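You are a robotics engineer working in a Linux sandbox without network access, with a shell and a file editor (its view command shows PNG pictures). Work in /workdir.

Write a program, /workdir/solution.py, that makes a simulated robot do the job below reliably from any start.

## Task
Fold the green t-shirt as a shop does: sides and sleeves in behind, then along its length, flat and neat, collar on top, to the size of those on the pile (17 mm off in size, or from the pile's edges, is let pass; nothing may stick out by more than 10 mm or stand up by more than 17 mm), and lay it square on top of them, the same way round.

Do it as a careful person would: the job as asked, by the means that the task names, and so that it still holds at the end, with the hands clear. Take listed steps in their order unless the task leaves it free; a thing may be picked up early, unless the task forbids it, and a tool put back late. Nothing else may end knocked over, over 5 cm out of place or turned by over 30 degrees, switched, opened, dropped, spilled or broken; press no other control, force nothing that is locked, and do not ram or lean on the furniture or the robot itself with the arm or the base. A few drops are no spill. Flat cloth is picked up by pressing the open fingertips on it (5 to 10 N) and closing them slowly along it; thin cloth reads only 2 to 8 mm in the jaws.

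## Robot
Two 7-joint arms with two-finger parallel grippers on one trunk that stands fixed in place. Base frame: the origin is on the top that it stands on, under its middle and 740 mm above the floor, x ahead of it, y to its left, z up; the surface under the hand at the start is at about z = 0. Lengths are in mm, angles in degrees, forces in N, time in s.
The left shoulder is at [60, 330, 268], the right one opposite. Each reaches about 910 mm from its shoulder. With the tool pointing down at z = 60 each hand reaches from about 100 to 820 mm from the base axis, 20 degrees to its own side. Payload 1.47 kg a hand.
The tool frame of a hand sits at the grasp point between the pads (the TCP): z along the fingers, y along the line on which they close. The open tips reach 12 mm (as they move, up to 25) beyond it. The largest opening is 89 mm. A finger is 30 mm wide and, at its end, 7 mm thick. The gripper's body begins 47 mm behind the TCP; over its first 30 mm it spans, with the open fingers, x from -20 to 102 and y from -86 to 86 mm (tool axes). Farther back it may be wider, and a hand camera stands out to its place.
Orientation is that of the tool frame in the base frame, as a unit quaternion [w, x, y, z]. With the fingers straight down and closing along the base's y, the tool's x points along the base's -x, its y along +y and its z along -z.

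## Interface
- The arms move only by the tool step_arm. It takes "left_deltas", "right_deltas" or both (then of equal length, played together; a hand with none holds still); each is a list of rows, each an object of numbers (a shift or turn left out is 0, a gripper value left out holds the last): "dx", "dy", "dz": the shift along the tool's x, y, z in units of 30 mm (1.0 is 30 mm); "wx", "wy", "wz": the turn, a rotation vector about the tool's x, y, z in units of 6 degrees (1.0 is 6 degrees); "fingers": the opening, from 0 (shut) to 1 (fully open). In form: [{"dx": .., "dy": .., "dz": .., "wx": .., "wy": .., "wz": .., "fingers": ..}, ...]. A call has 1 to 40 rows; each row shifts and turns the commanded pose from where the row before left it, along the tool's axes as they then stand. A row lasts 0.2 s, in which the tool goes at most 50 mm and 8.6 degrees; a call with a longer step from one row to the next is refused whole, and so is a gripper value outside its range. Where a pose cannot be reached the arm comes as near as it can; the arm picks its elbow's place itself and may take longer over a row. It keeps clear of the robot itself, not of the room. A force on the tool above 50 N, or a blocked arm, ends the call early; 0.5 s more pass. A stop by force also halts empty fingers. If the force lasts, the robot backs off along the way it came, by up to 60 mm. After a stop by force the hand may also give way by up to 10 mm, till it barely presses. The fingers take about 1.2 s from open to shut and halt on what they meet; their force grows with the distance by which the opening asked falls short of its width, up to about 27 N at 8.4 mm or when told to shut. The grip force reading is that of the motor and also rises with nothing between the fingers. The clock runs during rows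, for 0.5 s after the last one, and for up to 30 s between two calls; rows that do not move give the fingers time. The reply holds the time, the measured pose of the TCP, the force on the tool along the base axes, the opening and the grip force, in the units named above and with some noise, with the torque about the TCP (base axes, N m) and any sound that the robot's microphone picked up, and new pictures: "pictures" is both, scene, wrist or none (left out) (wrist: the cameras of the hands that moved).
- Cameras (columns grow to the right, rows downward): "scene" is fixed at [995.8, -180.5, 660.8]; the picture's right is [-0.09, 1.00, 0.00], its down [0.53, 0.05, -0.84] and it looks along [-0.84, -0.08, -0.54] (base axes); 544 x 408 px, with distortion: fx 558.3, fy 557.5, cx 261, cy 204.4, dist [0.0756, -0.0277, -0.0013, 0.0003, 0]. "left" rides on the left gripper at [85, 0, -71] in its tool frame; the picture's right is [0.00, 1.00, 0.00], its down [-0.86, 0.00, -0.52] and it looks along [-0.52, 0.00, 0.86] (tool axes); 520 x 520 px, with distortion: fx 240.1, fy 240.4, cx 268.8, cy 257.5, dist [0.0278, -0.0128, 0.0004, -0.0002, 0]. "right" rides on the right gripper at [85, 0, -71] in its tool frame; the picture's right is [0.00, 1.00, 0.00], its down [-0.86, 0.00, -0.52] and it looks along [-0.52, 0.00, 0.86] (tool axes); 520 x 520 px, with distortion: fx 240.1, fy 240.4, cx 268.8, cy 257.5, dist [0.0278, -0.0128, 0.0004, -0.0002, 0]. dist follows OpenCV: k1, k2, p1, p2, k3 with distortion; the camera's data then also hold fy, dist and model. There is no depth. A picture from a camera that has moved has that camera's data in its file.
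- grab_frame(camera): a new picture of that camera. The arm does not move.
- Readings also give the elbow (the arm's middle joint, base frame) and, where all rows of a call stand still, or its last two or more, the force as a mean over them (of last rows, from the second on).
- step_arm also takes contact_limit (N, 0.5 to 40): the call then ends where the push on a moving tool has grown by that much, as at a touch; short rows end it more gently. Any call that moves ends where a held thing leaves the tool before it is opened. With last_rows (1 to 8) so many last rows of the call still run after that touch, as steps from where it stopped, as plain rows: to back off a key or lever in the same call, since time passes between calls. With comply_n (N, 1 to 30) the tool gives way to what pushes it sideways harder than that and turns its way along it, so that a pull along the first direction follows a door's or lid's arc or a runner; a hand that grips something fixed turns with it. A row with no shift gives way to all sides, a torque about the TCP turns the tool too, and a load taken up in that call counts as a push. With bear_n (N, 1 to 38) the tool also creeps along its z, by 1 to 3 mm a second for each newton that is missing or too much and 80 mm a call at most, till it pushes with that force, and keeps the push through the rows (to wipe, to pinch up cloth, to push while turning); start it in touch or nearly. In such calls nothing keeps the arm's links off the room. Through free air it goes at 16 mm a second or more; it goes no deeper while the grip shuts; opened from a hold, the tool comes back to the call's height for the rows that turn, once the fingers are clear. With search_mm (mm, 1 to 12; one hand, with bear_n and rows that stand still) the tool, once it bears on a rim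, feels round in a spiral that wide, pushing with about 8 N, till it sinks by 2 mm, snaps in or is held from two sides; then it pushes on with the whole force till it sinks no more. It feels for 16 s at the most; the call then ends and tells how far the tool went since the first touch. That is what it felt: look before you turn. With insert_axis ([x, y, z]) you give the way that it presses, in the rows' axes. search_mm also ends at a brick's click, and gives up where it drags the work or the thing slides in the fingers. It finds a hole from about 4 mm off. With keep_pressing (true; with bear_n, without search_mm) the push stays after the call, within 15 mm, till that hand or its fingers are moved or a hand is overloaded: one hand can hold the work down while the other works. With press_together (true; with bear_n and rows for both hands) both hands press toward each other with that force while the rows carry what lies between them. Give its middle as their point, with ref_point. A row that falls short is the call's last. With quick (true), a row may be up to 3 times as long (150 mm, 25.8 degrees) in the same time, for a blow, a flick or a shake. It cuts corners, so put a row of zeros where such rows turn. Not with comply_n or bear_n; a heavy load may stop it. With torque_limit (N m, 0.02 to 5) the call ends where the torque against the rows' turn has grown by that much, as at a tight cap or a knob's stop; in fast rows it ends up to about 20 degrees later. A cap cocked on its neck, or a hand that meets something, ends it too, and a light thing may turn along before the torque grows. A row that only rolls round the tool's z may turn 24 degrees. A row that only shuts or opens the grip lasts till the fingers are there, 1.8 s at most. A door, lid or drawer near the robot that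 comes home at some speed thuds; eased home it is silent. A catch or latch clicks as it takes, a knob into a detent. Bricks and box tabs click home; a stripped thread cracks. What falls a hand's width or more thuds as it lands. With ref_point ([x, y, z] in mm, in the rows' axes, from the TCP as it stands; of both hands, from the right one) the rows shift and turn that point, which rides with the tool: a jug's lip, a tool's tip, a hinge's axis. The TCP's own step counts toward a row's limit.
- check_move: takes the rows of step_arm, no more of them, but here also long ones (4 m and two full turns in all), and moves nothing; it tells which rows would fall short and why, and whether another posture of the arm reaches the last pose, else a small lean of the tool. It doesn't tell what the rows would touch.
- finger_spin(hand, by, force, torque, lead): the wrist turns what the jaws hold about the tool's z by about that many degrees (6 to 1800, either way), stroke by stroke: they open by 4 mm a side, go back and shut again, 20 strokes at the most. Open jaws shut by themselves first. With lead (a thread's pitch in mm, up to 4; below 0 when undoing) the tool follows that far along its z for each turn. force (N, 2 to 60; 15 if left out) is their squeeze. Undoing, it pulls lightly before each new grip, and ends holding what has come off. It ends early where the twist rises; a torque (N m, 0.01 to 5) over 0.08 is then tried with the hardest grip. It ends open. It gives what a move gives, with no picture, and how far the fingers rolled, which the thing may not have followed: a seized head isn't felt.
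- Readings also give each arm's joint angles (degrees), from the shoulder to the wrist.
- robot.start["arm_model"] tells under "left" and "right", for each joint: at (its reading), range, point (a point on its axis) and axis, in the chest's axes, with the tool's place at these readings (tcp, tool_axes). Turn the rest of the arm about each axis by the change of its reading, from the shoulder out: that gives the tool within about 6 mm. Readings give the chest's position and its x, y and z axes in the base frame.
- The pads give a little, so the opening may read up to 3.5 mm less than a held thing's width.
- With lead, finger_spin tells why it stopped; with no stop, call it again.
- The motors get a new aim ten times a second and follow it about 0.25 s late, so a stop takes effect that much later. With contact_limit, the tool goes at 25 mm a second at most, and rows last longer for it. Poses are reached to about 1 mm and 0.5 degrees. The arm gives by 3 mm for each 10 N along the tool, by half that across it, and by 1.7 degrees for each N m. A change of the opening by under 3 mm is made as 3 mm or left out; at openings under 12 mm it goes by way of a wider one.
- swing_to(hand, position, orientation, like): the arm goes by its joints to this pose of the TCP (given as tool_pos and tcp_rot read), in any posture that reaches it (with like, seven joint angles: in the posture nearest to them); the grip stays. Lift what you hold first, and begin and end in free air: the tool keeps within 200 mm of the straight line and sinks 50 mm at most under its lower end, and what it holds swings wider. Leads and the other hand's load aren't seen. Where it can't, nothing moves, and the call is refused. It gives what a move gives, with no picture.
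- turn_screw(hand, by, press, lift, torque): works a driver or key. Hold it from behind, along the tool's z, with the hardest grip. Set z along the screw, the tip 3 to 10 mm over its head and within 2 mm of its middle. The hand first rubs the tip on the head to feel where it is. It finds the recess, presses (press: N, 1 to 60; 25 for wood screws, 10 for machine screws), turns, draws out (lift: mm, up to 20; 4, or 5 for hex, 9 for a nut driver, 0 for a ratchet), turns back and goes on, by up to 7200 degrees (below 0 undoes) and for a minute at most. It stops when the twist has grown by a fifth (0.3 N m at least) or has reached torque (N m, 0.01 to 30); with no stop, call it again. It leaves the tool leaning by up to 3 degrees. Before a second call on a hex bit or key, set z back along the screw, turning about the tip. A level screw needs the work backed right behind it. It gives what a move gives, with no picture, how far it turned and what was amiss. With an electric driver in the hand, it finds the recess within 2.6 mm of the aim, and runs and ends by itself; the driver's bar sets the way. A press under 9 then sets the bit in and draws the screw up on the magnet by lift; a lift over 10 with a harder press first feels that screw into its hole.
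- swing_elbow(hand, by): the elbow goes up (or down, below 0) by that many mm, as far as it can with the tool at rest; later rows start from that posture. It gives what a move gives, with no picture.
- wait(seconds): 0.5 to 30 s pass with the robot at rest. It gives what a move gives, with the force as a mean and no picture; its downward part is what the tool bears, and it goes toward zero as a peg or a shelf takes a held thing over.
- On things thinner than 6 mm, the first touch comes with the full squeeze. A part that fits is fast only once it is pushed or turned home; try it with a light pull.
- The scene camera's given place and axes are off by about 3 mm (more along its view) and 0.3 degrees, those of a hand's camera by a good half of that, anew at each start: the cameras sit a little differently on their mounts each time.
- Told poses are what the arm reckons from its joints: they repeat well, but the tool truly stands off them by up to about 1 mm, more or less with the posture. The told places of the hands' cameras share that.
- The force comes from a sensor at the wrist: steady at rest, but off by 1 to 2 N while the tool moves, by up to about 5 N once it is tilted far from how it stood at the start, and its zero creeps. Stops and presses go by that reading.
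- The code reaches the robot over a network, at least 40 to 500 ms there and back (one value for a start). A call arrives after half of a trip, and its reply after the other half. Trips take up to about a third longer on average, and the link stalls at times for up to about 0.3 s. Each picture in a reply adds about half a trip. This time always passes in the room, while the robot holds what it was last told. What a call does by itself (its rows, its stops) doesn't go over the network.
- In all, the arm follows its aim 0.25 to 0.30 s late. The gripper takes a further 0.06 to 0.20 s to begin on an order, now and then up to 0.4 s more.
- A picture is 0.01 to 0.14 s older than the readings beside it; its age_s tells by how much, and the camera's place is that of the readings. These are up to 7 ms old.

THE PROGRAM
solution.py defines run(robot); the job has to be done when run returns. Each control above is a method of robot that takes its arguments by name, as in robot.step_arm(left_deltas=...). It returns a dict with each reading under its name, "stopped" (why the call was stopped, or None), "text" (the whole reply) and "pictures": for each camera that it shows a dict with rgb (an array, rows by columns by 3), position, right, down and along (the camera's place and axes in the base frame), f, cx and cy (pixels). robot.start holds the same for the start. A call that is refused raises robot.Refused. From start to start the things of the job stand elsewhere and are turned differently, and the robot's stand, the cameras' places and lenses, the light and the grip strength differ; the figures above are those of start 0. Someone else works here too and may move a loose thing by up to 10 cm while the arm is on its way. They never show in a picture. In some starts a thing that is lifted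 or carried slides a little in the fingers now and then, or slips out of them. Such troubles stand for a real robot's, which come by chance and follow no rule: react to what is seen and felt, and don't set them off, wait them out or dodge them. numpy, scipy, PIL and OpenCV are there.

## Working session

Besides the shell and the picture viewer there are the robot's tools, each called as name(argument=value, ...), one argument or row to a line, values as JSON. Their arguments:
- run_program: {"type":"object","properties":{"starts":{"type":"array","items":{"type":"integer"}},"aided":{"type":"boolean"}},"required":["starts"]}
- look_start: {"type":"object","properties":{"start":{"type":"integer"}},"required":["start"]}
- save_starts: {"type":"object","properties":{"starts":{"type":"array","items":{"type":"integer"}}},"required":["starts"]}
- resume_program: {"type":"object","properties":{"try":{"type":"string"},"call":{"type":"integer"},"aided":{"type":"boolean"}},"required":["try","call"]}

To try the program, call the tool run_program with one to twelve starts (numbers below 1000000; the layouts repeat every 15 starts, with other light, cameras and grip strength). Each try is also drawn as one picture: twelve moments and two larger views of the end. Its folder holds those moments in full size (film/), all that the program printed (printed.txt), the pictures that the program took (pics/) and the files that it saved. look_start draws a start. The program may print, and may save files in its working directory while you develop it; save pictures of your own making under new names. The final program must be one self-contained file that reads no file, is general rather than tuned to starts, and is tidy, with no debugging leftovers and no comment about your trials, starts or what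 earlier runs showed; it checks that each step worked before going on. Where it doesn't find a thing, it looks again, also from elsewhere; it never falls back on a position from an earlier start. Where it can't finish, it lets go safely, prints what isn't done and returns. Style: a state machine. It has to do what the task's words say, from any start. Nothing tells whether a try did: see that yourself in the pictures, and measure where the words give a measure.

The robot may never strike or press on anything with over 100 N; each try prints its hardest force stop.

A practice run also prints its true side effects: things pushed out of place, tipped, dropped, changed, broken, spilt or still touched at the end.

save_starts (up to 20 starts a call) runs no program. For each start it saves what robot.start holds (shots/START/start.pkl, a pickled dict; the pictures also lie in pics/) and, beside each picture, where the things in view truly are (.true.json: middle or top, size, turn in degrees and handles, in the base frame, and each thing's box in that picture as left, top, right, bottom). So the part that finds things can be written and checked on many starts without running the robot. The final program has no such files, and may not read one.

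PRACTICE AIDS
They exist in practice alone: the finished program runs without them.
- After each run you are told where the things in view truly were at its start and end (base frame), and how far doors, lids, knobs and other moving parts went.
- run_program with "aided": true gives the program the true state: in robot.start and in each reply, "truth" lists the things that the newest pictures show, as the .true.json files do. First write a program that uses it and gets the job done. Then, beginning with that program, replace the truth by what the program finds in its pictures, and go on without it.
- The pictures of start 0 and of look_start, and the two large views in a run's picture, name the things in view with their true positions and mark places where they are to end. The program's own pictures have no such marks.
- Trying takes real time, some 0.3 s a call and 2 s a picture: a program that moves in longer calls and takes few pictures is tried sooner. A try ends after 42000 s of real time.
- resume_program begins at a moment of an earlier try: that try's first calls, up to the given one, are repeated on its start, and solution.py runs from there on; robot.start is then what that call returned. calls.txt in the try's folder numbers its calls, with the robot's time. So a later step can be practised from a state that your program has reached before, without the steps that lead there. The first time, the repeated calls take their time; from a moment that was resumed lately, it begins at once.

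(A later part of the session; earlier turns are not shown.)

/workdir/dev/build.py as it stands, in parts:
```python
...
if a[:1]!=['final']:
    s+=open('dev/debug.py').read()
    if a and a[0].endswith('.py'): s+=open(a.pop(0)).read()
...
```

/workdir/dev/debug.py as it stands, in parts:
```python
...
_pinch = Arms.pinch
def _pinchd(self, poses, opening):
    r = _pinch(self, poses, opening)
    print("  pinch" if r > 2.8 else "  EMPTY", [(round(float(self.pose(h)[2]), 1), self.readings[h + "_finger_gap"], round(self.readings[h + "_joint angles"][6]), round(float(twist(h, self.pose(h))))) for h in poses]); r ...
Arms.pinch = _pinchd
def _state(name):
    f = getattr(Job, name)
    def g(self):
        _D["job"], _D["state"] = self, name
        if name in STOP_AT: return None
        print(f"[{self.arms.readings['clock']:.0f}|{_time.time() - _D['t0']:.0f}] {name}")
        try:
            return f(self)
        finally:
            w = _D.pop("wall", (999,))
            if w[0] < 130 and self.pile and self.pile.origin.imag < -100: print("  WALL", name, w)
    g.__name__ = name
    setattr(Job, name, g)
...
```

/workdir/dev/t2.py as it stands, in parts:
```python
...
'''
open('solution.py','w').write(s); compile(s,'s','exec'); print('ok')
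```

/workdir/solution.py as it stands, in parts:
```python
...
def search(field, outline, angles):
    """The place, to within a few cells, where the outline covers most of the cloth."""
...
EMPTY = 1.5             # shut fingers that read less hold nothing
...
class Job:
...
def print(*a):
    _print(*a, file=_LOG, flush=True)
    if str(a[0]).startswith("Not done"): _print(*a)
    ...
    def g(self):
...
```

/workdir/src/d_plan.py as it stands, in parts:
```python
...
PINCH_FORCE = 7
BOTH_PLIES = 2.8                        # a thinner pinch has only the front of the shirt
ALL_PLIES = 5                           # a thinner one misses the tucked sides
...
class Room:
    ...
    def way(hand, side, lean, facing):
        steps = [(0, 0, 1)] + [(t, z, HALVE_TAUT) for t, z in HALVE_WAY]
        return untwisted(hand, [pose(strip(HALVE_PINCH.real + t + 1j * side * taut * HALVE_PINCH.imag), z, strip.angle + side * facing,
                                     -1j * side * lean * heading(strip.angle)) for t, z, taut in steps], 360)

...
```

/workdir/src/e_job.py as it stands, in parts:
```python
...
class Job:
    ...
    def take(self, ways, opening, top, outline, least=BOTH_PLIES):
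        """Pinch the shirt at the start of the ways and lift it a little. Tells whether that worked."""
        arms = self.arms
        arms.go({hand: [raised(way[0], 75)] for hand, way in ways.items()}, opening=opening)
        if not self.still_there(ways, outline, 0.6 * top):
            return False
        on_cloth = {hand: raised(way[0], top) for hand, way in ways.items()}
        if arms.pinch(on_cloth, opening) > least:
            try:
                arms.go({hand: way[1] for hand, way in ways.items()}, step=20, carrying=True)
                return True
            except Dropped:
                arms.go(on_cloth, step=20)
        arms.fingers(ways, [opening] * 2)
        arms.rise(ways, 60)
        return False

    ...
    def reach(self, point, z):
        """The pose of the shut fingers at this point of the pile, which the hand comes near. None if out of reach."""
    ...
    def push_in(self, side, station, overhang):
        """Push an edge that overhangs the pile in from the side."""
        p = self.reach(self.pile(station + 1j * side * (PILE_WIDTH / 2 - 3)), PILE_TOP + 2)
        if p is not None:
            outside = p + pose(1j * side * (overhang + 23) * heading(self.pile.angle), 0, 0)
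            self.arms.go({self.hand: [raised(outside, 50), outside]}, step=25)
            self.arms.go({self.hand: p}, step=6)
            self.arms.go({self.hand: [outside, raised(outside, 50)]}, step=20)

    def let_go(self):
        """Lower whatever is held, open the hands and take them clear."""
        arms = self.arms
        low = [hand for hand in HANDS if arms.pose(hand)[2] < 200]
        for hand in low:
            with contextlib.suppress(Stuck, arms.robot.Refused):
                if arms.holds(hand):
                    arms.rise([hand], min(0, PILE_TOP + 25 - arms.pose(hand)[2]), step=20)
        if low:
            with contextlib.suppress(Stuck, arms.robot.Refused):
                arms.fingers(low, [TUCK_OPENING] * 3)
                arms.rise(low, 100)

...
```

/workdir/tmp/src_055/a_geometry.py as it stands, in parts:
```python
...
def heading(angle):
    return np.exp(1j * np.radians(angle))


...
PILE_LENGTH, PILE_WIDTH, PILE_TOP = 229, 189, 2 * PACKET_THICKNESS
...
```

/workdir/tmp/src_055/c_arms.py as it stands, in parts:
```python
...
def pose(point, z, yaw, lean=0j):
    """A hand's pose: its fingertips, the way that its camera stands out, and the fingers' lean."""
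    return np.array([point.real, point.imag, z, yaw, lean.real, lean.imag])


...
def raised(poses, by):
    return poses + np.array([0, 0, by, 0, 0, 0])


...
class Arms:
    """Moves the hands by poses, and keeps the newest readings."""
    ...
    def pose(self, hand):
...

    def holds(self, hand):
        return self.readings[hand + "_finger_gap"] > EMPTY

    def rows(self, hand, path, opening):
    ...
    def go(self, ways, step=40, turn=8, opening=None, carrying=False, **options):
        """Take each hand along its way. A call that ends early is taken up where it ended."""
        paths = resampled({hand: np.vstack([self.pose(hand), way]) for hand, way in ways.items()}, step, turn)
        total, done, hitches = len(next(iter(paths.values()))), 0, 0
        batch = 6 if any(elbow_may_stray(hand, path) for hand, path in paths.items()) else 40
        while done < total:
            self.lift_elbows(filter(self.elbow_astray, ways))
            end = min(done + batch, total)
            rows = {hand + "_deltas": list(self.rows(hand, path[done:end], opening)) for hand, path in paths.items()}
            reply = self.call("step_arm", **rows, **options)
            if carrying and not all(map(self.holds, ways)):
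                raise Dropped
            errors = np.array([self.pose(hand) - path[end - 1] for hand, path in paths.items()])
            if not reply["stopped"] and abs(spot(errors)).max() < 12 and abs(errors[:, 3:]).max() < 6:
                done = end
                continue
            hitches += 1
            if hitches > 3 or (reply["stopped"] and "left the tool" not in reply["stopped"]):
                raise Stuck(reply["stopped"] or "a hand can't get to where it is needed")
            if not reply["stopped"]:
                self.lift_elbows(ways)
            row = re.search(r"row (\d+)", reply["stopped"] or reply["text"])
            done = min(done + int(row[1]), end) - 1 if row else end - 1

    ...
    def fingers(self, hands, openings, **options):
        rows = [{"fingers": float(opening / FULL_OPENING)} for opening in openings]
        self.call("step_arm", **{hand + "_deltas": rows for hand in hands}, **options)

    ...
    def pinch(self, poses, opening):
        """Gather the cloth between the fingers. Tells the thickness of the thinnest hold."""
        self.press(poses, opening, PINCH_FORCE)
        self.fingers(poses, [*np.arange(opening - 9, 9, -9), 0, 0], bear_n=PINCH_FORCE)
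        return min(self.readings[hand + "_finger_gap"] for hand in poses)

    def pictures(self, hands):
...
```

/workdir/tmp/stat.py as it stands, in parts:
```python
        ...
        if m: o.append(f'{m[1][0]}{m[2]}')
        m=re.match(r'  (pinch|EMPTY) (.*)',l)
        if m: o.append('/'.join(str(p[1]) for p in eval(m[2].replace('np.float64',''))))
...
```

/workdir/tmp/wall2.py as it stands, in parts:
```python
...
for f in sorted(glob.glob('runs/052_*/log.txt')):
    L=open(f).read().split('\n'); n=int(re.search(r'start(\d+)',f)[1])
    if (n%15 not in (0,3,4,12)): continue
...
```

View /workdir/tmp/a.png

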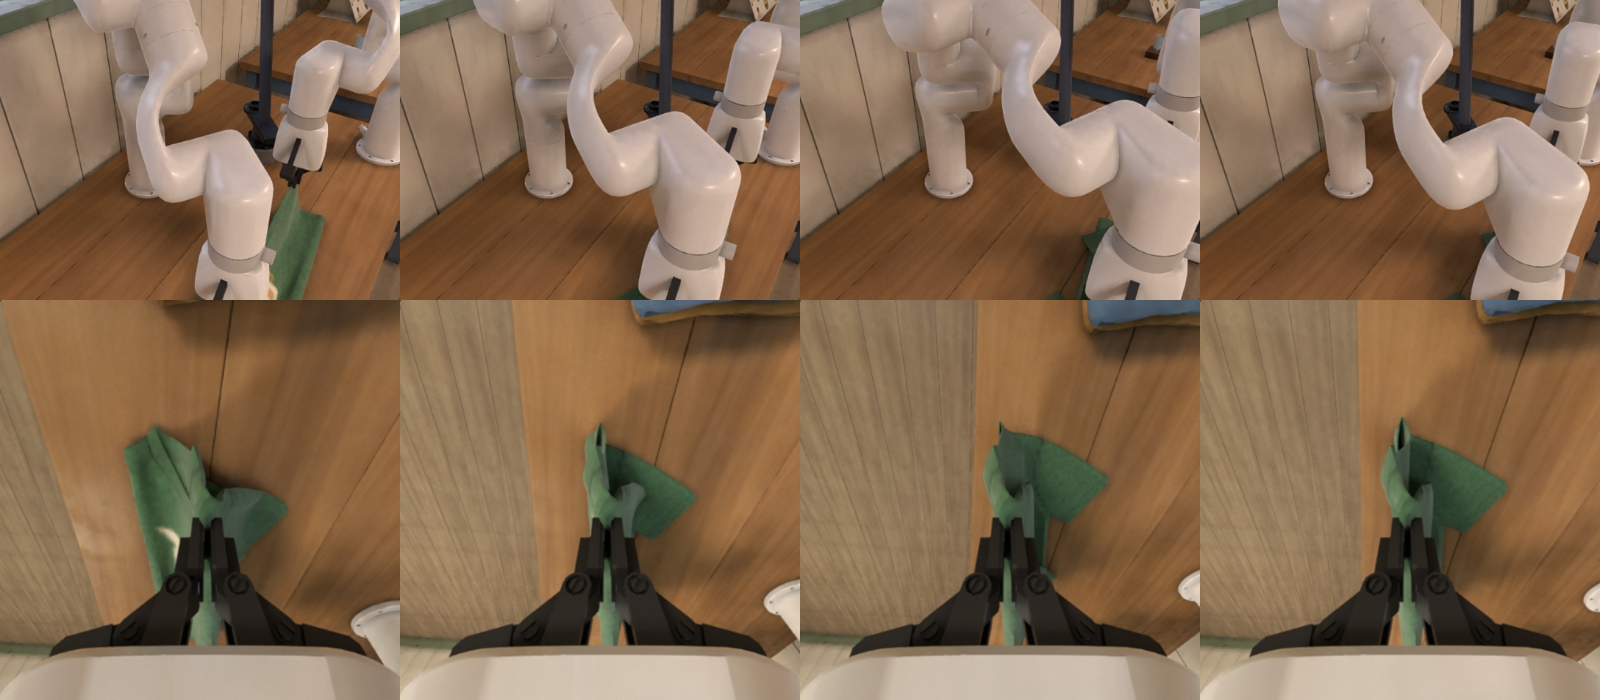

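```bash
cd /workdir && cat > tmp/pin.py <<'E'
import glob,re,numpy as np,collections
D=collections.defaultdict(list)
for f in sorted(glob.glob('runs/0[345]*/log.txt')):
    src=open(f.replace('log.txt','solution.py')).read(); L=open(f).read().split('\n'); n=int(re.search(r'start(\d+)',f)[1]); run=f[5:8]
    st=None; A=n%15 in (0,3,4,12)
    for l in L:
        m=re.match(r'\[.*\] (\w+)',l)
        if m: st=m[1]
        if st and 'tuck' in st and re.match(r'  (pinch|EMPTY)',l):
            try: g=[x[1] for x in eval(l[7:])]
            except Exception: continue
            if not A: g=g[::-1]
            D[run,st].append((g,A))
for k,v in D.items():
    if len(v)>3: print(k[0],k[1][5:8],'hemA',sorted(g[0] for g,a in v if a),'hemB',sorted(g[0] for g,a in v if not a),'sh min',min(g[1] for g,a in v))
E
python3 tmp/pin.py; for r in 036 040 044 046 048 049 050 052 055; do f=$(ls runs/${r}_*/solution.py | head -1); echo $r $(grep -E "^(TUCK_OPENING|FIRST_TUCK|SECOND_TUCK|TUCK_PINCH|FIRST_PINCH|SECOND_PINCH|PINCH_FORCE)" $f | sed 's/#.*//; s/(0, 0.*//' | tr '\n' ' '); done
```

```text
039 fir hemA [3.9, 4.0, 4.3] hemB [3.5, 4.0, 4.0, 4.0, 4.1, 4.3, 4.4, 5.8, 6.3] sh min 3.9
039 sec hemA [3.9, 4.0, 4.8] hemB [3.6, 4.0, 4.3, 4.3, 4.4, 4.4, 4.4, 4.8, 4.8] sh min 3.3
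045 fir hemA [3.6, 4.0, 4.4, 4.7, 4.8, 5.6] hemB [3.6, 3.9, 4.0, 4.2, 4.9, 5.3] sh min 3.6
045 sec hemA [4.0, 4.0, 4.1, 4.4, 4.8, 4.8] hemB [3.6, 4.0, 4.3, 4.5, 4.8, 5.3] sh min 3.9
046 fir hemA [3.6, 3.8, 4.4, 4.5] hemB [3.2, 4.0, 4.0, 4.0, 4.5, 4.9, 5.2] sh min 3.2
046 sec hemA [3.7, 4.0, 4.5, 4.8] hemB [3.6, 4.3, 4.4, 4.4, 4.8, 4.8, 4.9] sh min 3.6
048 fir hemA [4.8] hemB [3.2, 4.0, 4.0, 4.1, 4.3, 4.4, 4.5, 4.5, 4.8, 4.8, 6.4] sh min 3.8
048 sec hemA [3.6] hemB [3.6, 3.6, 3.7, 3.9, 4.3, 4.7, 4.8, 4.8, 4.9, 5.2, 5.6] sh min 3.8
049 fir hemA [3.9, 4.0, 4.0] hemB [3.8, 3.9, 4.0, 4.0, 4.1, 4.4, 4.4, 4.5, 4.9] sh min 3.6
049 sec hemA [4.0, 4.4, 4.5] hemB [3.7, 4.0, 4.0, 4.3, 4.4, 4.5, 4.8, 4.8, 5.3] sh min 3.2
050 fir hemA [4.0, 4.3, 4.8, 5.2] hemB [3.6, 3.9, 4.0, 4.0, 4.4, 4.5, 4.8, 6.7] sh min 3.9
050 sec hemA [4.0, 4.0, 4.8, 5.0] hemB [3.5, 4.3, 4.4, 4.4, 4.4, 4.4, 5.2, 5.3] sh min 3.6
052 fir hemA [4.0, 4.8, 4.8, 4.8] hemB [3.2, 3.9, 3.9, 4.0, 4.1, 4.3, 4.4, 4.4] sh min 3.9
052 sec hemA [3.6, 4.0, 4.3, 4.4] hemB [3.6, 3.6, 3.6, 4.0, 4.3, 4.4, 4.7, 4.7, 4.8] sh min 2.3
055 fir hemA [3.6, 4.8, 5.6] hemB [3.6, 3.9, 3.9, 4.0, 4.0, 4.0, 4.3, 4.4, 4.9] sh min 4.0
055 sec hemA [2.8, 4.0, 4.4] hemB [3.6, 4.3, 4.3, 4.5, 4.8, 4.8, 5.1, 5.2, 5.3] sh min 3.5
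057 fir hemA [3.5, 4.0, 4.0, 4.1, 4.4, 4.5, 4.8, 4.8] hemB [3.6, 4.0, 4.1, 4.4] sh min 4.0
057 sec hemA [3.2, 3.5, 3.8, 4.0, 4.0, 4.1, 4.3, 4.9] hemB [4.4, 4.7, 4.8, 5.1] sh min 3.7
036 PINCH_FORCE = 7 TUCK_OPENING = 34 TUCK_PINCHES = (25 + 78j, 395 + 81j)
040 PINCH_FORCE = 7 TUCK_OPENING = 34 TUCK_PINCHES = (25 + 78j, 395 + 81j)
044 PINCH_FORCE = 7 TUCK_OPENING = 34 TUCK_PINCHES = (25 + 78j, 395 + 79j)
046 PINCH_FORCE = 7 TUCK_OPENING = 34 TUCK_PINCHES = (25 + 78j, 395 + 79j) FIRST_TUCK = ((0, 3, 32), (0.35, 68, 108), (0.7, 135, 158), (1, 195, 190), (1, 174, 162), SECOND_TUCK = ((0, 3, 32), (0, 68, 108), (0, 135, 158), (0, 195, 190), (0.25, 174, 162),
048 PINCH_FORCE = 7 TUCK_OPENING = 34 TUCK_PINCHES = (25 + 76j, 395 + 83j) FIRST_TUCK = ((0, 3, 32), (0.35, 68, 108), (0.7, 135, 158), (1, 195, 190), (1, 174, 162), SECOND_TUCK = ((0, 3, 32), (0, 68, 108), (0, 135, 158), (0, 195, 190), (0.25, 174, 162),
049 PINCH_FORCE = 7 TUCK_OPENING = 34 TUCK_PINCHES = (25 + 76j, 395 + 83j) FIRST_TUCK = ((0, 3, 32), (0.35, 68, 108), (0.7, 135, 158), (1, 195, 190), (1, 174, 162), SECOND_TUCK = ((0, 3, 32), (0, 68, 108), (0, 135, 158), (0, 195, 190), (0.25, 174, 162),
050 PINCH_FORCE = 7 TUCK_OPENING = 34 TUCK_PINCHES = (25 + 76j, 395 + 83j) FIRST_TUCK = ((0, 3, 32), (0.35, 68, 108), (0.7, 135, 158), (1, 195, 190), (1, 174, 162), SECOND_TUCK = ((0, 3, 32), (0, 68, 108), (0, 135, 158), (0, 195, 190), (0.25, 174, 162),
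052 PINCH_FORCE = 7 TUCK_OPENING = 34 FIRST_TUCK = Tuck((25 + 80j, 395 + 82j), (1, 1), SECOND_TUCK = Tuck((25 + 79j, 395 + 84j), (0.9, 1),
055 PINCH_FORCE = 7 TUCK_OPENING = 34 FIRST_TUCK = Tuck((25 + 80j, 395 + 82j), (1, 1), SECOND_TUCK = Tuck((25 + 78j, 395 + 84j), (0.9, 1),
```

```bash
cd /workdir && python3 - <<'E'
s=open('src/e_job.py').read()
s=s.replace('''        if arms.pinch(on_cloth, opening) > least:
            try:
                arms.go({hand: way[1] for hand, way in ways.items()}, step=20, carrying=True)
                return True
            except Dropped:
                arms.go(on_cloth, step=20)
''','''        arms.pinch(on_cloth, opening)
        if arms.thinnest_hold(ways) > least:
            arms.go({hand: way[1] for hand, way in ways.items()}, step=20)
            if arms.thinnest_hold(ways) > BOTH_PLIES:
                return True
            arms.go(on_cloth, step=20)
''')
s=s.replace('''        p = self.reach(self.pile(station + 1j * side * (PILE_WIDTH / 2 - 3)), PILE_TOP + 2)
        if p is not None:
            outside = p + pose(1j * side * (overhang + 23) * heading(self.pile.angle), 0, 0)
            self.arms.go({self.hand: [raised(outside, 50), outside]}, step=25)
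            self.arms.go({self.hand: p}, step=6)
''','''        inside, outside = (self.reach(self.pile(station + 1j * side * (PILE_WIDTH / 2 + beyond)), PILE_TOP + 2)
                           for beyond in (-3, overhang + 20))
        if inside is not None and outside is not None:
            inside[3] = outside[3]
            self.arms.go({self.hand: [raised(outside, 50), outside]}, step=25)
            self.arms.go({self.hand: inside}, step=6)
''')
open('src/e_job.py','w').write(s)
s=open('src/c_arms.py').read()
s=s.replace('''    def holds(self, hand):
        return self.readings[hand + "_finger_gap"] > EMPTY
''','''    def thinnest_hold(self, hands):
        return min(self.readings[hand + "_finger_gap"] for hand in hands)
''')
s=s.replace('if carrying and not all(map(self.holds, ways)):','if carrying and self.thinnest_hold(ways) < EMPTY:')
s=s.replace('''"""Gather the cloth between the fingers. Tells the thickness of the thinnest hold."""''','''"""Gather the cloth between the fingers."""''')
s=s.replace('''        return min(self.readings[hand + "_finger_gap"] for hand in poses)
''','')
open('src/c_arms.py','w').write(s)
s=open('src/e_job.py').read()
s=s.replace('if arms.holds(hand):','if arms.thinnest_hold([hand]) > EMPTY:')
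open('src/e_job.py','w').write(s)
s=open('src/d_plan.py').read()
s=s.replace('BOTH_PLIES = 2.8 ','BOTH_PLIES = 3   ').replace('TUCK_OPENING = 34','TUCK_OPENING = 42')
open('src/d_plan.py','w').write(s)
s=open('dev/debug.py').read()
s=s.replace('    r = _pinch(self, poses, opening)\n','    _pinch(self, poses, opening); r = self.thinnest_hold(poses); _D["lifts"] = 3\n').replace('r > 2.8','r > BOTH_PLIES')
s=s.replace('def _state(name):','''_go = Arms.go
def _god(self, ways, *a, **k):
    try: _go(self, ways, *a, **k)
    finally:
        if _D.get("lifts") and self.thinnest_hold(ways) < 15: _D["lifts"] -= 1; print("  GAP", [self.readings[h + "_finger_gap"] for h in ways])
        else: _D["lifts"] = 0
Arms.go = _god
def _state(name):''')
open('dev/debug.py','w').write(s)
E
grep -n "holds" src/*.py dev/debug.py; python3 dev/build.py && echo built; cat tmp/stat.py
```

```text
src/b_vision.py:80:    """Fit the outline to the cloth's edges. Stiffness holds it back where few of them are seen."""
built
import sys,glob,re
for r in sys.argv[1:]:
  for d in sorted(glob.glob(f'runs/{r}_start*'),key=lambda d:int(d.split('start')[1])):
    s=open(d+'/log.txt').read(); o=[]
    for l in s.split('\n'):
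        m=re.match(r'  FIT (half|strip) ok .*top (\d+)',l)
        if m: o.append(f'{m[1][0]}{m[2]}')
        m=re.match(r'  (pinch|EMPTY) (.*)',l)
        if m: o.append('/'.join(str(p[1]) for p in eval(m[2].replace('np.float64',''))))
        m=re.match(r'  PACK (\w+) (\d+x\d+).*top (\d+)',l)
        if m: o.append(f'{m[1][0].upper()}{m[2]}^{m[3]}')
    print(d[5:8],d[14:],*o)
```

```bash
cd /workdir && python3 - <<'E'
s=open('tmp/stat.py').read()
s=s.replace("        m=re.match(r'  PACK","        m=re.match(r'  GAP (.*)',l)\n        if m:\n            g='/'.join(map(str,eval(m[1]))); last=[float(x) for x in o[-1].split('>')[-1].split('/')]\n            if max(abs(a-b) for a,b in zip(last,eval(m[1])))>0.45: o[-1]+='>'+g\n        m=re.match(r'  PACK")
open('tmp/stat.py','w').write(s)
E
cat > tmp/strips.sh <<'E'
for f in runs/$1_*/log.txt; do n=$(echo $f | sed -E 's/.*start([0-9]+).*/\1/'); echo $n L$((n%15)) $(grep "FIT half ok" $f | tail -1 | sed -E 's/.*own (.*) neck.*/\1/') '|' $(grep "FIT strip ok" $f | tail -1| sed -E 's/.*@[-0-9.]+ [0-9.\/]+ //; s/own//; s/neck//'); done
E
```

```text
(no output)
```

run_program(
  starts=[300,304,274,312,315,318,319,301,307,308,310,311],
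  aided=true,
)

```text
start 300: the program ran to its end; ended at 251 s after 164 calls; force stops 0; side effects: none; picture: runs/060_start300/film.png
truly, at the start (base frame, mm): green t-shirt middle [301.0, -170.0, 2.0], its own corners (two of the hem, then the upper outer ends) [[220.0, 103.0, 2.0], [16.0, -160.0, 2.0], [238.0, -440.0, 3.0], [546.0, -40.0, 3.0]], the middle of its top edge [462.0, -294.0, 2.0], 100% lying open; folded blue t-shirt middle [634.0, -519.0, 31.0], turned 125.0 degrees; folded yellow t-shirt middle [618.0, -515.0, 10.0], turned 123.0 degrees
truly, at the end (base frame, mm): green t-shirt middle [643.0, -510.0, 53.0], its own corners (two of the hem, then the upper outer ends) [[576.0, -599.0, 50.0], [559.0, -547.0, 50.0], [638.0, -583.0, 58.0], [566.0, -490.0, 51.0]], the middle of its top edge [550.0, -567.0, 43.0], 27% lying open; folded blue t-shirt middle [635.0, -519.0, 31.0], turned 125.0 degrees; folded yellow t-shirt middle [618.0, -515.0, 10.0], turned 123.0 degrees

start 304: the program ran to its end; ended at 292 s after 154 calls; force stops 0; side effects: none; picture: runs/060_start304/film.png
truly, at the start (base frame, mm): green t-shirt middle [271.0, -152.0, 2.0], its own corners (two of the hem, then the upper outer ends) [[193.0, 122.0, 2.0], [-14.0, -138.0, 2.0], [203.0, -421.0, 3.0], [517.0, -26.0, 3.0]], the middle of its top edge [429.0, -279.0, 2.0], 100% lying open; folded blue t-shirt middle [689.0, -433.0, 31.0], turned 150.0 degrees; folded yellow t-shirt middle [680.0, -443.0, 10.0], turned 147.0 degrees
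truly, at the end (base frame, mm): green t-shirt middle [696.0, -427.0, 52.0], its own corners (two of the hem, then the upper outer ends) [[661.0, -521.0, 52.0], [642.0, -507.0, 53.0], [728.0, -499.0, 55.0], [615.0, -430.0, 50.0]], the middle of its top edge [634.0, -518.0, 46.0], 27% lying open; folded blue t-shirt middle [690.0, -433.0, 31.0], turned 149.0 degrees; folded yellow t-shirt middle [680.0, -443.0, 10.0], turned 147.0 degrees

start 274: the program ran to its end; ended at 242 s after 154 calls; force stops 0; side effects: none; picture: runs/060_start274/film.png
truly, at the start (base frame, mm): green t-shirt middle [271.0, -152.0, 2.0], its own corners (two of the hem, then the upper outer ends) [[193.0, 122.0, 2.0], [-14.0, -138.0, 2.0], [203.0, -421.0, 3.0], [517.0, -26.0, 3.0]], the middle of its top edge [429.0, -279.0, 2.0], 100% lying open
truly, at the end (base frame, mm): green t-shirt middle [698.0, -427.0, 52.0], its own corners (two of the hem, then the upper outer ends) [[675.0, -531.0, 52.0], [649.0, -515.0, 51.0], [737.0, -494.0, 56.0], [625.0, -435.0, 51.0]], the middle of its top edge [640.0, -520.0, 54.0], 27% lying open; folded blue t-shirt middle [690.0, -433.0, 31.0], turned 149.0 degrees; folded yellow t-shirt middle [680.0, -443.0, 10.0], turned 147.0 degrees

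start 312: the program ran to its end; ended at 254 s after 159 calls; force stops 0; side effects: none; picture: runs/060_start312/film.png
truly, at the start (base frame, mm): green t-shirt middle [282.0, -143.0, 2.0], its own corners (two of the hem, then the upper outer ends) [[223.0, 136.0, 2.0], [-1.0, -110.0, 2.0], [197.0, -406.0, 3.0], [536.0, -33.0, 3.0]], the middle of its top edge [432.0, -279.0, 2.0], 100% lying open; folded blue t-shirt middle [579.0, -417.0, 31.0], turned 122.0 degrees; folded yellow t-shirt middle [565.0, -414.0, 10.0], turned 119.0 degrees
truly, at the end (base frame, mm): green t-shirt middle [587.0, -414.0, 52.0], its own corners (two of the hem, then the upper outer ends) [[522.0, -502.0, 49.0], [506.0, -462.0, 52.0], [586.0, -491.0, 55.0], [510.0, -413.0, 51.0]], the middle of its top edge [489.0, -465.0, 48.0], 27% lying open; folded blue t-shirt middle [580.0, -417.0, 31.0], turned 122.0 degrees; folded yellow t-shirt middle [565.0, -414.0, 10.0], turned 119.0 degrees

start 315: the program ran to its end; ended at 252 s after 164 calls; force stops 0; side effects: none; picture: runs/060_start315/film.png
truly, at the start (base frame, mm): green t-shirt middle [301.0, -170.0, 2.0], its own corners (two of the hem, then the upper outer ends) [[220.0, 103.0, 2.0], [16.0, -160.0, 2.0], [238.0, -440.0, 3.0], [546.0, -40.0, 3.0]], the middle of its top edge [462.0, -294.0, 2.0], 100% lying open; folded blue t-shirt middle [634.0, -519.0, 31.0], turned 125.0 degrees; folded yellow t-shirt middle [618.0, -514.0, 10.0], turned 123.0 degrees
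truly, at the end (base frame, mm): green t-shirt middle [636.0, -517.0, 52.0], its own corners (two of the hem, then the upper outer ends) [[571.0, -604.0, 45.0], [548.0, -557.0, 53.0], [625.0, -586.0, 55.0], [562.0, -511.0, 51.0]], the middle of its top edge [541.0, -570.0, 49.0], 27% lying open; folded blue t-shirt middle [635.0, -519.0, 31.0], turned 125.0 degrees; folded yellow t-shirt middle [618.0, -514.0, 10.0], turned 123.0 degrees

start 318: the program ran to its end; ended at 243 s after 158 calls; force stops 0; side effects: none; picture: runs/060_start318/film.png
truly, at the start (base frame, mm): green t-shirt middle [285.0, -150.0, 2.0], its own corners (two of the hem, then the upper outer ends) [[227.0, 130.0, 2.0], [2.0, -115.0, 2.0], [198.0, -413.0, 3.0], [540.0, -42.0, 3.0]], the middle of its top edge [434.0, -287.0, 2.0], 100% lying open; folded blue t-shirt middle [612.0, -398.0, 31.0], turned 129.0 degrees; folded yellow t-shirt middle [595.0, -395.0, 10.0], turned 126.0 degrees
truly, at the end (base frame, mm): green t-shirt middle [624.0, -391.0, 52.0], its own corners (two of the hem, then the upper outer ends) [[550.0, -479.0, 51.0], [535.0, -442.0, 53.0], [635.0, -468.0, 56.0], [553.0, -372.0, 52.0]], the middle of its top edge [537.0, -456.0, 54.0], 26% lying open; folded blue t-shirt middle [613.0, -398.0, 31.0], turned 129.0 degrees; folded yellow t-shirt middle [596.0, -395.0, 10.0], turned 126.0 degrees

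start 319: the program ran to its end; ended at 274 s after 161 calls; force stops 0; side effects: none; picture: runs/060_start319/film.png
truly, at the start (base frame, mm): green t-shirt middle [271.0, -152.0, 2.0], its own corners (two of the hem, then the upper outer ends) [[193.0, 122.0, 2.0], [-14.0, -138.0, 2.0], [203.0, -421.0, 3.0], [517.0, -26.0, 3.0]], the middle of its top edge [429.0, -279.0, 2.0], 100% lying open
truly, at the end (base frame, mm): green t-shirt middle [690.0, -420.0, 52.0], its own corners (two of the hem, then the upper outer ends) [[682.0, -543.0, 48.0], [639.0, -499.0, 52.0], [733.0, -485.0, 58.0], [613.0, -454.0, 58.0]], the middle of its top edge [617.0, -502.0, 53.0], 27% lying open; folded blue t-shirt middle [690.0, -433.0, 31.0], turned 149.0 degrees; folded yellow t-shirt middle [680.0, -443.0, 10.0], turned 147.0 degrees

start 301: the program ran to its end; ended at 394 s after 215 calls; force stops 0; side effects: none; picture: runs/060_start301/film.png
truly, at the start (base frame, mm): green t-shirt middle [266.0, 61.0, 2.0], its own corners (two of the hem, then the upper outer ends) [[60.0, -136.0, 2.0], [387.0, -197.0, 2.0], [535.0, 127.0, 3.0], [39.0, 220.0, 3.0]], the middle of its top edge [303.0, 260.0, 2.0], 100% lying open
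truly, at the end (base frame, mm): green t-shirt middle [57.0, 531.0, 52.0], its own corners (two of the hem, then the upper outer ends) [[136.0, 578.0, 52.0], [146.0, 555.0, 49.0], [81.0, 607.0, 51.0], [126.0, 491.0, 56.0]], the middle of its top edge [164.0, 573.0, 43.0], 27% lying open; folded blue t-shirt middle [65.0, 541.0, 31.0], turned -67.0 degrees; folded yellow t-shirt middle [77.0, 537.0, 10.0], turned -69.0 degrees

start 307: the program ran to its end; ended at 314 s after 188 calls; force stops 0; side effects: none; picture: runs/060_start307/film.png
truly, at the start (base frame, mm): green t-shirt middle [270.0, 61.0, 2.0], its own corners (two of the hem, then the upper outer ends) [[62.0, -133.0, 2.0], [388.0, -199.0, 2.0], [540.0, 124.0, 3.0], [45.0, 223.0, 3.0]], the middle of its top edge [310.0, 260.0, 2.0], 100% lying open; folded blue t-shirt middle [162.0, 551.0, 31.0], turned -65.0 degrees; folded yellow t-shirt middle [174.0, 547.0, 10.0], turned -67.0 degrees
truly, at the end (base frame, mm): green t-shirt middle [157.0, 549.0, 53.0], its own corners (two of the hem, then the upper outer ends) [[235.0, 606.0, 52.0], [245.0, 584.0, 51.0], [172.0, 626.0, 51.0], [223.0, 505.0, 55.0]], the middle of its top edge [254.0, 604.0, 43.0], 26% lying open; folded blue t-shirt middle [162.0, 552.0, 31.0], turned -65.0 degrees; folded yellow t-shirt middle [174.0, 547.0, 10.0], turned -67.0 degrees

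start 308: the program ran to its end; ended at 259 s after 177 calls; force stops 0; side effects: none; picture: runs/060_start308/film.png
truly, at the start (base frame, mm): green t-shirt middle [315.0, -214.0, 2.0], its own corners (two of the hem, then the upper outer ends) [[152.0, -449.0, 2.0], [485.0, -444.0, 3.0], [565.0, -96.0, 2.0], [61.0, -104.0, 3.0]], the middle of its top edge [312.0, -12.0, 2.0], 100% lying open; folded blue t-shirt middle [220.0, 115.0, 32.0], turned -119.0 degrees; folded yellow t-shirt middle [223.0, 108.0, 11.0], turned -122.0 degrees
truly, at the end (base frame, mm): green t-shirt middle [217.0, 119.0, 52.0], its own corners (two of the hem, then the upper outer ends) [[312.0, 91.0, 52.0], [299.0, 54.0, 50.0], [287.0, 152.0, 51.0], [221.0, 38.0, 54.0]], the middle of its top edge [309.0, 62.0, 50.0], 27% lying open; folded blue t-shirt middle [220.0, 115.0, 31.0], turned -120.0 degrees; folded yellow t-shirt middle [223.0, 108.0, 10.0], turned -122.0 degrees

start 310: the program ran to its end; ended at 251 s after 174 calls; force stops 0; side effects: none; picture: runs/060_start310/film.png
truly, at the start (base frame, mm): green t-shirt middle [315.0, 102.0, 2.0], its own corners (two of the hem, then the upper outer ends) [[159.0, -137.0, 2.0], [492.0, -121.0, 2.0], [561.0, 228.0, 3.0], [57.0, 205.0, 3.0]], the middle of its top edge [305.0, 305.0, 2.0], 100% lying open; folded blue t-shirt middle [241.0, 507.0, 31.0], turned -66.0 degrees; folded yellow t-shirt middle [254.0, 503.0, 10.0], turned -69.0 degrees
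truly, at the end (base frame, mm): green t-shirt middle [226.0, 504.0, 52.0], its own corners (two of the hem, then the upper outer ends) [[303.0, 563.0, 52.0], [317.0, 543.0, 50.0], [239.0, 584.0, 51.0], [287.0, 466.0, 55.0]], the middle of its top edge [326.0, 547.0, 48.0], 26% lying open; folded blue t-shirt middle [242.0, 507.0, 31.0], turned -66.0 degrees; folded yellow t-shirt middle [254.0, 503.0, 10.0], turned -69.0 degrees

start 311: the program ran to its end; ended at 305 s after 203 calls; force stops 0; side effects: none; picture: runs/060_start311/film.png
truly, at the start (base frame, mm): green t-shirt middle [267.0, 66.0, 2.0], its own corners (two of the hem, then the upper outer ends) [[78.0, -147.0, 2.0], [409.0, -181.0, 2.0], [529.0, 155.0, 3.0], [27.0, 206.0, 3.0]], the middle of its top edge [287.0, 268.0, 2.0], 100% lying open; folded blue t-shirt middle [106.0, 528.0, 31.0], turned -109.0 degrees; folded yellow t-shirt middle [112.0, 519.0, 10.0], turned -112.0 degrees
truly, at the end (base frame, mm): green t-shirt middle [102.0, 528.0, 53.0], its own corners (two of the hem, then the upper outer ends) [[198.0, 517.0, 52.0], [190.0, 484.0, 52.0], [172.0, 572.0, 51.0], [123.0, 463.0, 55.0]], the middle of its top edge [206.0, 491.0, 46.0], 27% lying open; folded blue t-shirt middle [106.0, 528.0, 31.0], turned -109.0 degrees; folded yellow t-shirt middle [112.0, 519.0, 10.0], turned -112.0 degrees
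```

```bash
cd /workdir; python3 tmp/stat.py 060; sh tmp/strips.sh 060; python3 tmp/ext.py 060 | head -13; grep -H -E "WALL.*\([0-6]?[0-9],|STOP|SHORT|CRASH|MOVED|strip NO " runs/060_*/log.txt | cut -c1-150; python3 tmp/hm.py end 060 >/dev/null
```

```text
060 274 4.0/3.6 h21 4.4/5.2 s22 6.0/7.2 F232x182^37 S231x184^34 6.8 L226x182^30 P227x186^26 E227x186^26
060 300 3.6/4.3 h22 4.8/4.3 s24 6.4/6.0 F231x186^41 S233x180^38 5.2>4.3 L228x189^38 D231x188^35 P232x187^35 E231x188^35
060 301 3.7/4.0 h20 3.7/4.7 s23 6.8/5.9>6.5/4.7 F231x179^38 S239x180^35 7.8>7.1 L231x185^30 D233x187^31 P230x188^27 E232x184^31
060 304 4.7/3.6 h19 3.6/4.3 s26 6.8/6.8 F232x184^40 S231x183^36 7.2>6.5 L228x189^29 P227x189^27 E227x189^27
060 307 3.6/4.4 h18 3.6/4.4 s25 7.7/6.5 F226x175^41 S233x172^39 6.8>6.0>6.5 L225x176^31 D228x181^31 P225x183^27 E225x183^27
060 308 4.3/4.3 h18 4.1/3.5 s22 6.4/6.4 F220x182^36 S228x179^34 6.7 L228x186^32 P229x187^26 E230x187^26
060 310 4.4/4.0 h18 4.4/4.4 s23 4.4/5.9 F221x177^43 S228x174^41 6.8 L222x180^33 P224x186^28 E224x186^28
060 311 4.3/4.3 h20 3.5/3.5 s22 6.6/5.5 F226x182^38 S235x178^34 6.2 L230x188^32 P232x191^29 E231x190^29
060 312 4.4/4.1 h23 4.8/4.1 s24 6.8/4.8>6.1/4.8 F234x190^36 S234x188^35 6.8>6.1 L228x191^33 P230x195^27 E232x188^31
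060 315 3.9/3.9 h20 4.5/3.9>3.9/3.9 s25 4.5/5.3 F225x188^38 S230x187^37 5.9>3.9 L225x202^35 P229x202^30 E229x194^30
060 318 4.1/4.1 h20 3.7/4.8>3.7/4.1 s24 6.5/7.1 F221x178^38 S225x176^36 7.1>6.5 L226x181^30 P227x184^27 E227x183^27
060 319 4.1/4.1 h20 5.1/4.9>4.3/4.3>4.9/4.9 s24 4.1/7.6 F230x179^41 S232x178^38 8.1>6.8>7.3 L226x200^38 P228x202^31 E230x194^31
274 L4 (7,12)(3,-163)(348,-250)(348,-61) | -77/78 -79/80 -82/81 -83/81 -79/82 (10,15)(9,7)(352,71)(345,-76) (433,4) top 22
300 L0 (7,6)(1,-158)(345,-249)(337,-56) | -78/79 -77/78 -78/78 -84/81 -84/84 (3,8)(5,-14)(349,68)(346,-76) (434,4) top 24
301 L1 (3,164)(10,-3)(347,55)(348,255) | -80/78 -79/79 -79/82 -82/80 -83/80 (11,4)(10,-4)(354,71)(351,-67) (436,4) top 23
304 L4 (8,6)(4,-160)(347,-251)(338,-64) | -79/80 -77/79 -80/79 -82/81 -84/84 (9,3)(12,1)(358,62)(353,-75) (435,3) top 26
307 L7 (1,166)(8,-2)(337,60)(347,255) | -75/78 -77/77 -78/77 -82/75 -83/77 (6,7)(9,3)(345,64)(348,-62) (434,5) top 25
308 L8 (3,166)(6,-1)(339,71)(350,246) | -75/77 -77/76 -78/76 -82/79 -84/84 (5,6)(2,-5)(344,76)(347,-70) (427,-4) top 22
310 L10 (2,162)(4,-1)(344,77)(348,248) | -74/76 -78/77 -81/79 -81/81 -82/82 (9,6)(5,3)(349,78)(348,-68) (433,-5) top 23
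311 L11 (2,163)(9,-0)(347,74)(347,250) | -76/80 -79/77 -81/79 -82/80 -83/83 (6,6)(10,-7)(350,77)(347,-49) (432,1) top 22
312 L12 (7,2)(-0,-163)(345,-255)(348,-72) | -79/80 -80/80 -81/80 -80/82 -80/83 (10,6)(7,-2)(347,69)(352,-72) (433,-6) top 24
315 L0 (4,4)(2,-160)(346,-248)(342,-71) | -75/79 -79/80 -81/79 -82/78 -82/81 (2,11)(7,-3)(352,68)(347,-80) (433,6) top 25
318 L3 (7,4)(3,-159)(347,-250)(344,-52) | -81/84 -82/82 -84/80 -81/77 -80/75 (7,7)(7,-14)(348,61)(350,-76) (432,-2) top 24
319 L4 (8,2)(-1,-161)(342,-255)(340,-65) | -77/80 -77/78 -79/76 -79/79 -79/82 (6,6)(5,2)(346,69)(352,-73) (432,-2) top 24
060_start274 drift  -3.0  fold   2 collar  -0 right   8 left   4 | mid fold   2 mid collar   6 rect angle 1.1
060_start300 drift -25.5  fold  -8 collar  -2 right  -2 left  -6 | mid fold  -1 mid collar  -4 rect angle -4.5
060_start301 drift  -6.0  fold  -4 collar   0 right  -0 left -10 | mid fold  -2 mid collar  -4 rect angle -2.0
060_start304 drift  -9.0  fold   2 collar  -2 right   2 left   0 | mid fold   4 mid collar   2 rect angle -1.1
060_start307 drift  -1.5  fold   2 collar  -4 right   0 left  -8 | mid fold  -4 mid collar  -4 rect angle 0.0
060_start308 drift -16.5  fold   4 collar   2 right  -0 left  -4 | mid fold   0 mid collar  -2 rect angle 0.6
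060_start310 drift  -3.0  fold  -2 collar  -6 right   8 left   4 | mid fold   2 mid collar   6 rect angle 2.2
060_start311 drift  -3.0  fold   2 collar   2 right  -4 left  -4 | mid fold  -2 mid collar  -4 rect angle 1.1
060_start312 drift -24.0  fold  -2 collar   0 right   0 left  -2 | mid fold  -2 mid collar  -1 rect angle -1.7
060_start315 drift -12.0  fold   4 collar   4 right  -0 left   2 | mid fold   0 mid collar   0 rect angle 0.0
060_start318 drift   0.0  fold  -0 collar  -2 right   4 left  -4 | mid fold   5 mid collar   0 rect angle 0.0
060_start319 drift -34.5  fold  -6 collar  -6 right  -0 left   2 | mid fold  -6 mid collar   0 rect angle -0.7
12 mean [-11.5  -0.5  -1.    1.4  -2.   -0.4  -0.3  -0.4] sd [10.8  3.5  3.2  3.7  4.1  3.2  3.4  1.7]
```

View /workdir/tmp/a.png

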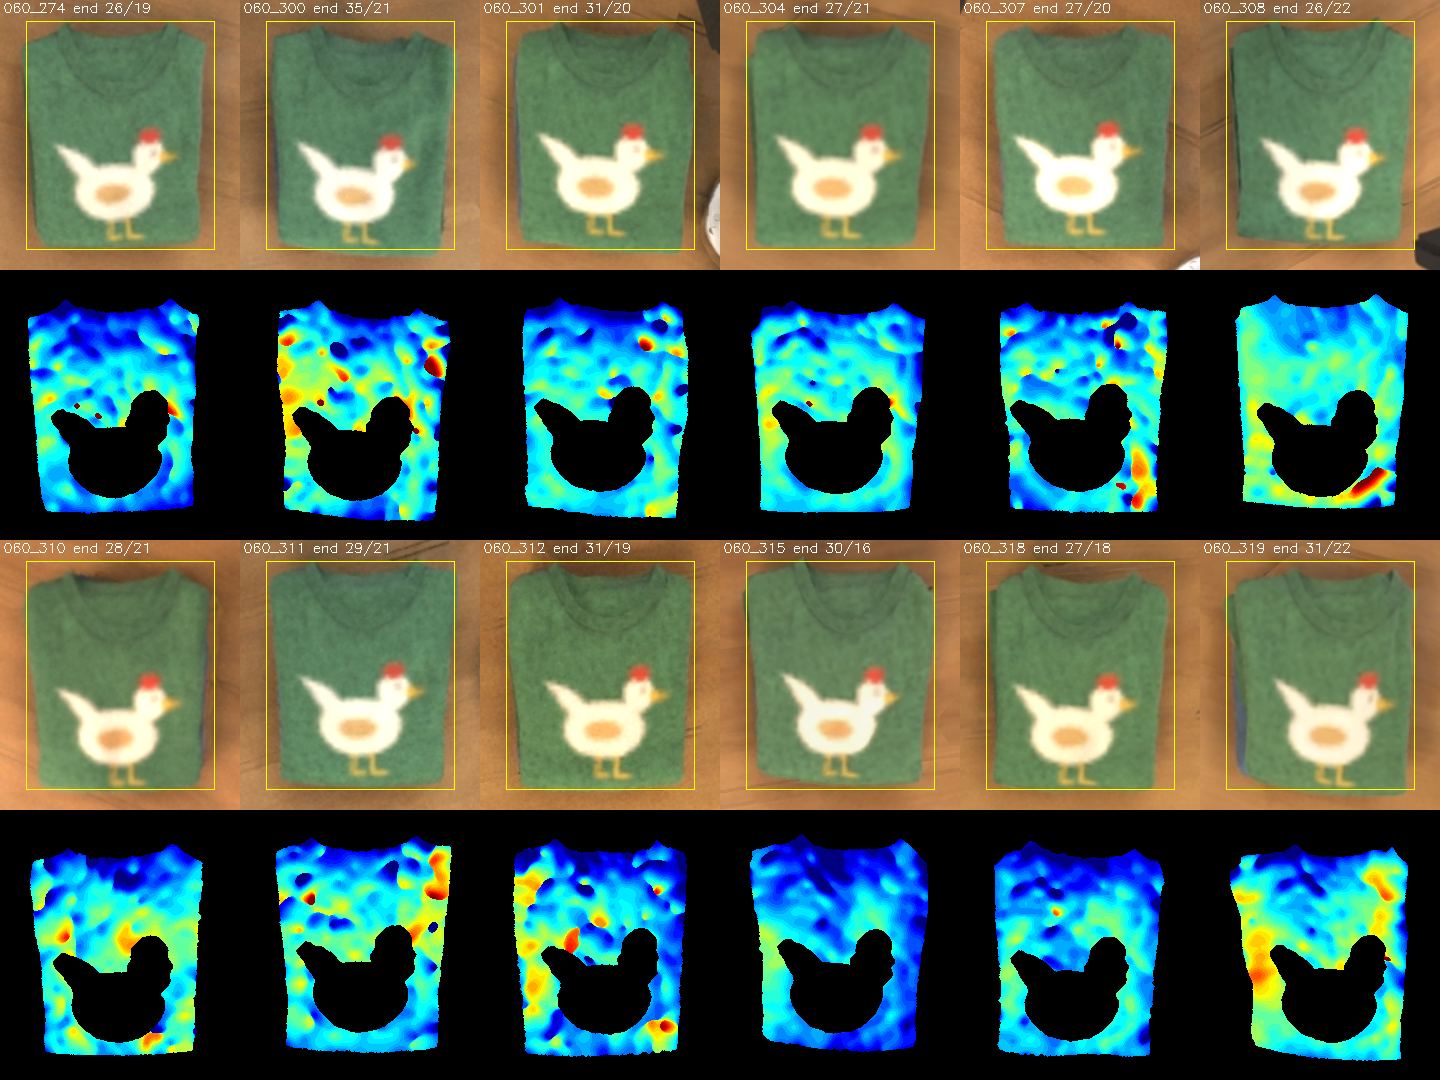

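```bash
cd /workdir && grep -H -E "HIGH" runs/060_*/log.txt runs/057_*/log.txt| sed -E 's/runs\/0.._start([0-9]+)\/log.txt: /\1/' | paste - - -; python3 -c "
import cv2,numpy as np,glob,sys,pickle
R=[np.hstack([cv2.imread(f'runs/060_start{n}/top_{t}.png') for t in ('staged','drift','laid','patted','end')]) for n in (300,315,319)]
cv2.imwrite('tmp/a.png',np.vstack(R))"; grep -E "PACK|DRIFT" runs/060_start{300,315,319}/log.txt | cut -c15-18,29-170
```

```text
274 HIGH 27.0 (-4,-40) true 26.0	300 HIGH 31.5 (-3,-38) true 35.0	301 HIGH 25.5 (-110,-60) true 31.0
304 HIGH 28.5 (-3,-41) true 27.0	307 HIGH 30.0 (-95,-56) true 27.0	308 HIGH 31.5 (-79,7) true 26.0
310 HIGH 30.0 (0,-21) true 28.0	311 HIGH 30.0 (-2,-38) true 29.0	312 HIGH 30.0 (-43,69) true 31.0
315 HIGH 25.5 (-22,68) true 30.0	318 HIGH 24.0 (-56,-34) true 27.0	319 HIGH 31.5 (-34,66) true 31.0
282 HIGH 28.5 (-69,-59) true 27.0	283 HIGH 28.5 (-23,50) true 27.0	284 HIGH 31.5 (9,68) true 27.0
285 HIGH 24.0 (-34,67) true 29.0	288 HIGH 24.0 (-48,-67) true 27.0	289 HIGH 25.5 (-41,45) true 27.0
292 HIGH 28.5 (-21,-86) true 28.0	293 HIGH 28.5 (-81,-65) true 26.0	297 HIGH 24.0 (-37,57) true 28.0
300 HIGH 37.5 (-11,21) true 37.0	300 HIGH 36.0 (-48,62) true 35.0	300 HIGH 31.5 (-30,66) true 33.0
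303 HIGH 25.5 (-20,14) true 27.0		
300/PACK folded 231x186 [168, 175, 183, 180, 173]   own (-20,12)(-19,-11)(30,61)(27,-63) neck (100,2) top 41
300/PACK staged 233x180 [170, 172, 176, 176, 175] off (-3,5)@1.1  own (-19,11)(-22,-10)(37,61)(33,-63) neck (109,-0) top 38
300/DRIFT -25.5 (265,-27)
300/PACK laid 228x189 [166, 164, 170, 182, 188] off (-2,-3)@-3.2  own (95,25)(81,-23)(38,50)(41,-66) neck (100,-22) top 38 blue (3,-1)@-1
300/PACK drawn 231x188 [167, 165, 170, 183, 188] off (-2,-2)@-2.4  own (98,29)(81,-23)(39,53)(43,-65) neck (102,-15) top 35 blue (3,-1)@-1
300/PACK patted 232x187 [164, 168, 173, 182, 186] off (-4,-2)@-2.7  own (98,30)(81,-22)(38,53)(41,-64) neck (100,-12) top 35 blue (3,-0)@-1
300/PACK end 231x188 [164, 168, 174, 183, 188] off (-5,-2)@-2.6  own (98,30)(81,-22)(38,53)(41,-64) neck (100,-12) top 35 blue (3,-0)@-1
315/PACK folded 225x188 [157, 174, 185, 186, 186]   own (1,12)(0,-19)(39,53)(41,-57) neck (105,-3) top 38
315/PACK staged 230x187 [161, 171, 179, 183, 184] off (0,8)@0.7  own (-1,7)(-3,-19)(39,50)(40,-57) neck (108,-7) top 37
315/DRIFT -12.0 (262,-15)
315/PACK laid 225x202 [164, 167, 173, 188, 199] off (7,-6)@-1.7  own (106,26)(97,-26)(51,44)(56,-54) neck (108,-22) top 35 blue (3,-4)@-1
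315/PACK patted 229x202 [165, 168, 177, 191, 198] off (4,0)@-3.6  own (105,28)(96,-25)(50,46)(56,-53) neck (108,-17) top 30 blue (3,-2)@-1
315/PACK end 229x194 [164, 169, 176, 188, 193] off (4,2)@-2.2  own (104,29)(95,-23)(50,46)(57,-52) neck (109,-17) top 30 blue (3,-2)@-1
319/PACK folded 230x179 [163, 168, 178, 176, 176]   own (-13,11)(-16,-10)(22,70)(37,-60) neck (98,-8) top 41
319/PACK staged 232x178 [165, 167, 176, 174, 174] off (-2,5)@1.5  own (-6,11)(-12,-8)(27,70)(41,-59) neck (106,-11) top 38
319/DRIFT -34.5 (256,-38)
319/PACK laid 226x200 [162, 164, 179, 189, 199] off (-2,-0)@-2.6  own (106,48)(89,-11)(30,61)(64,-56) neck (102,-26) top 38 blue (6,1)@-1
319/PACK patted 228x202 [160, 165, 181, 189, 200] off (-3,3)@-3.9  own (105,49)(88,-10)(30,65)(62,-56) neck (100,-27) top 31 blue (6,2)@-2
319/PACK end 230x194 [155, 165, 178, 183, 192] off (-5,1)@-1.3  own (105,49)(88,-10)(30,65)(62,-55) neck (102,-28) top 31 blue (6,2)@-2
```

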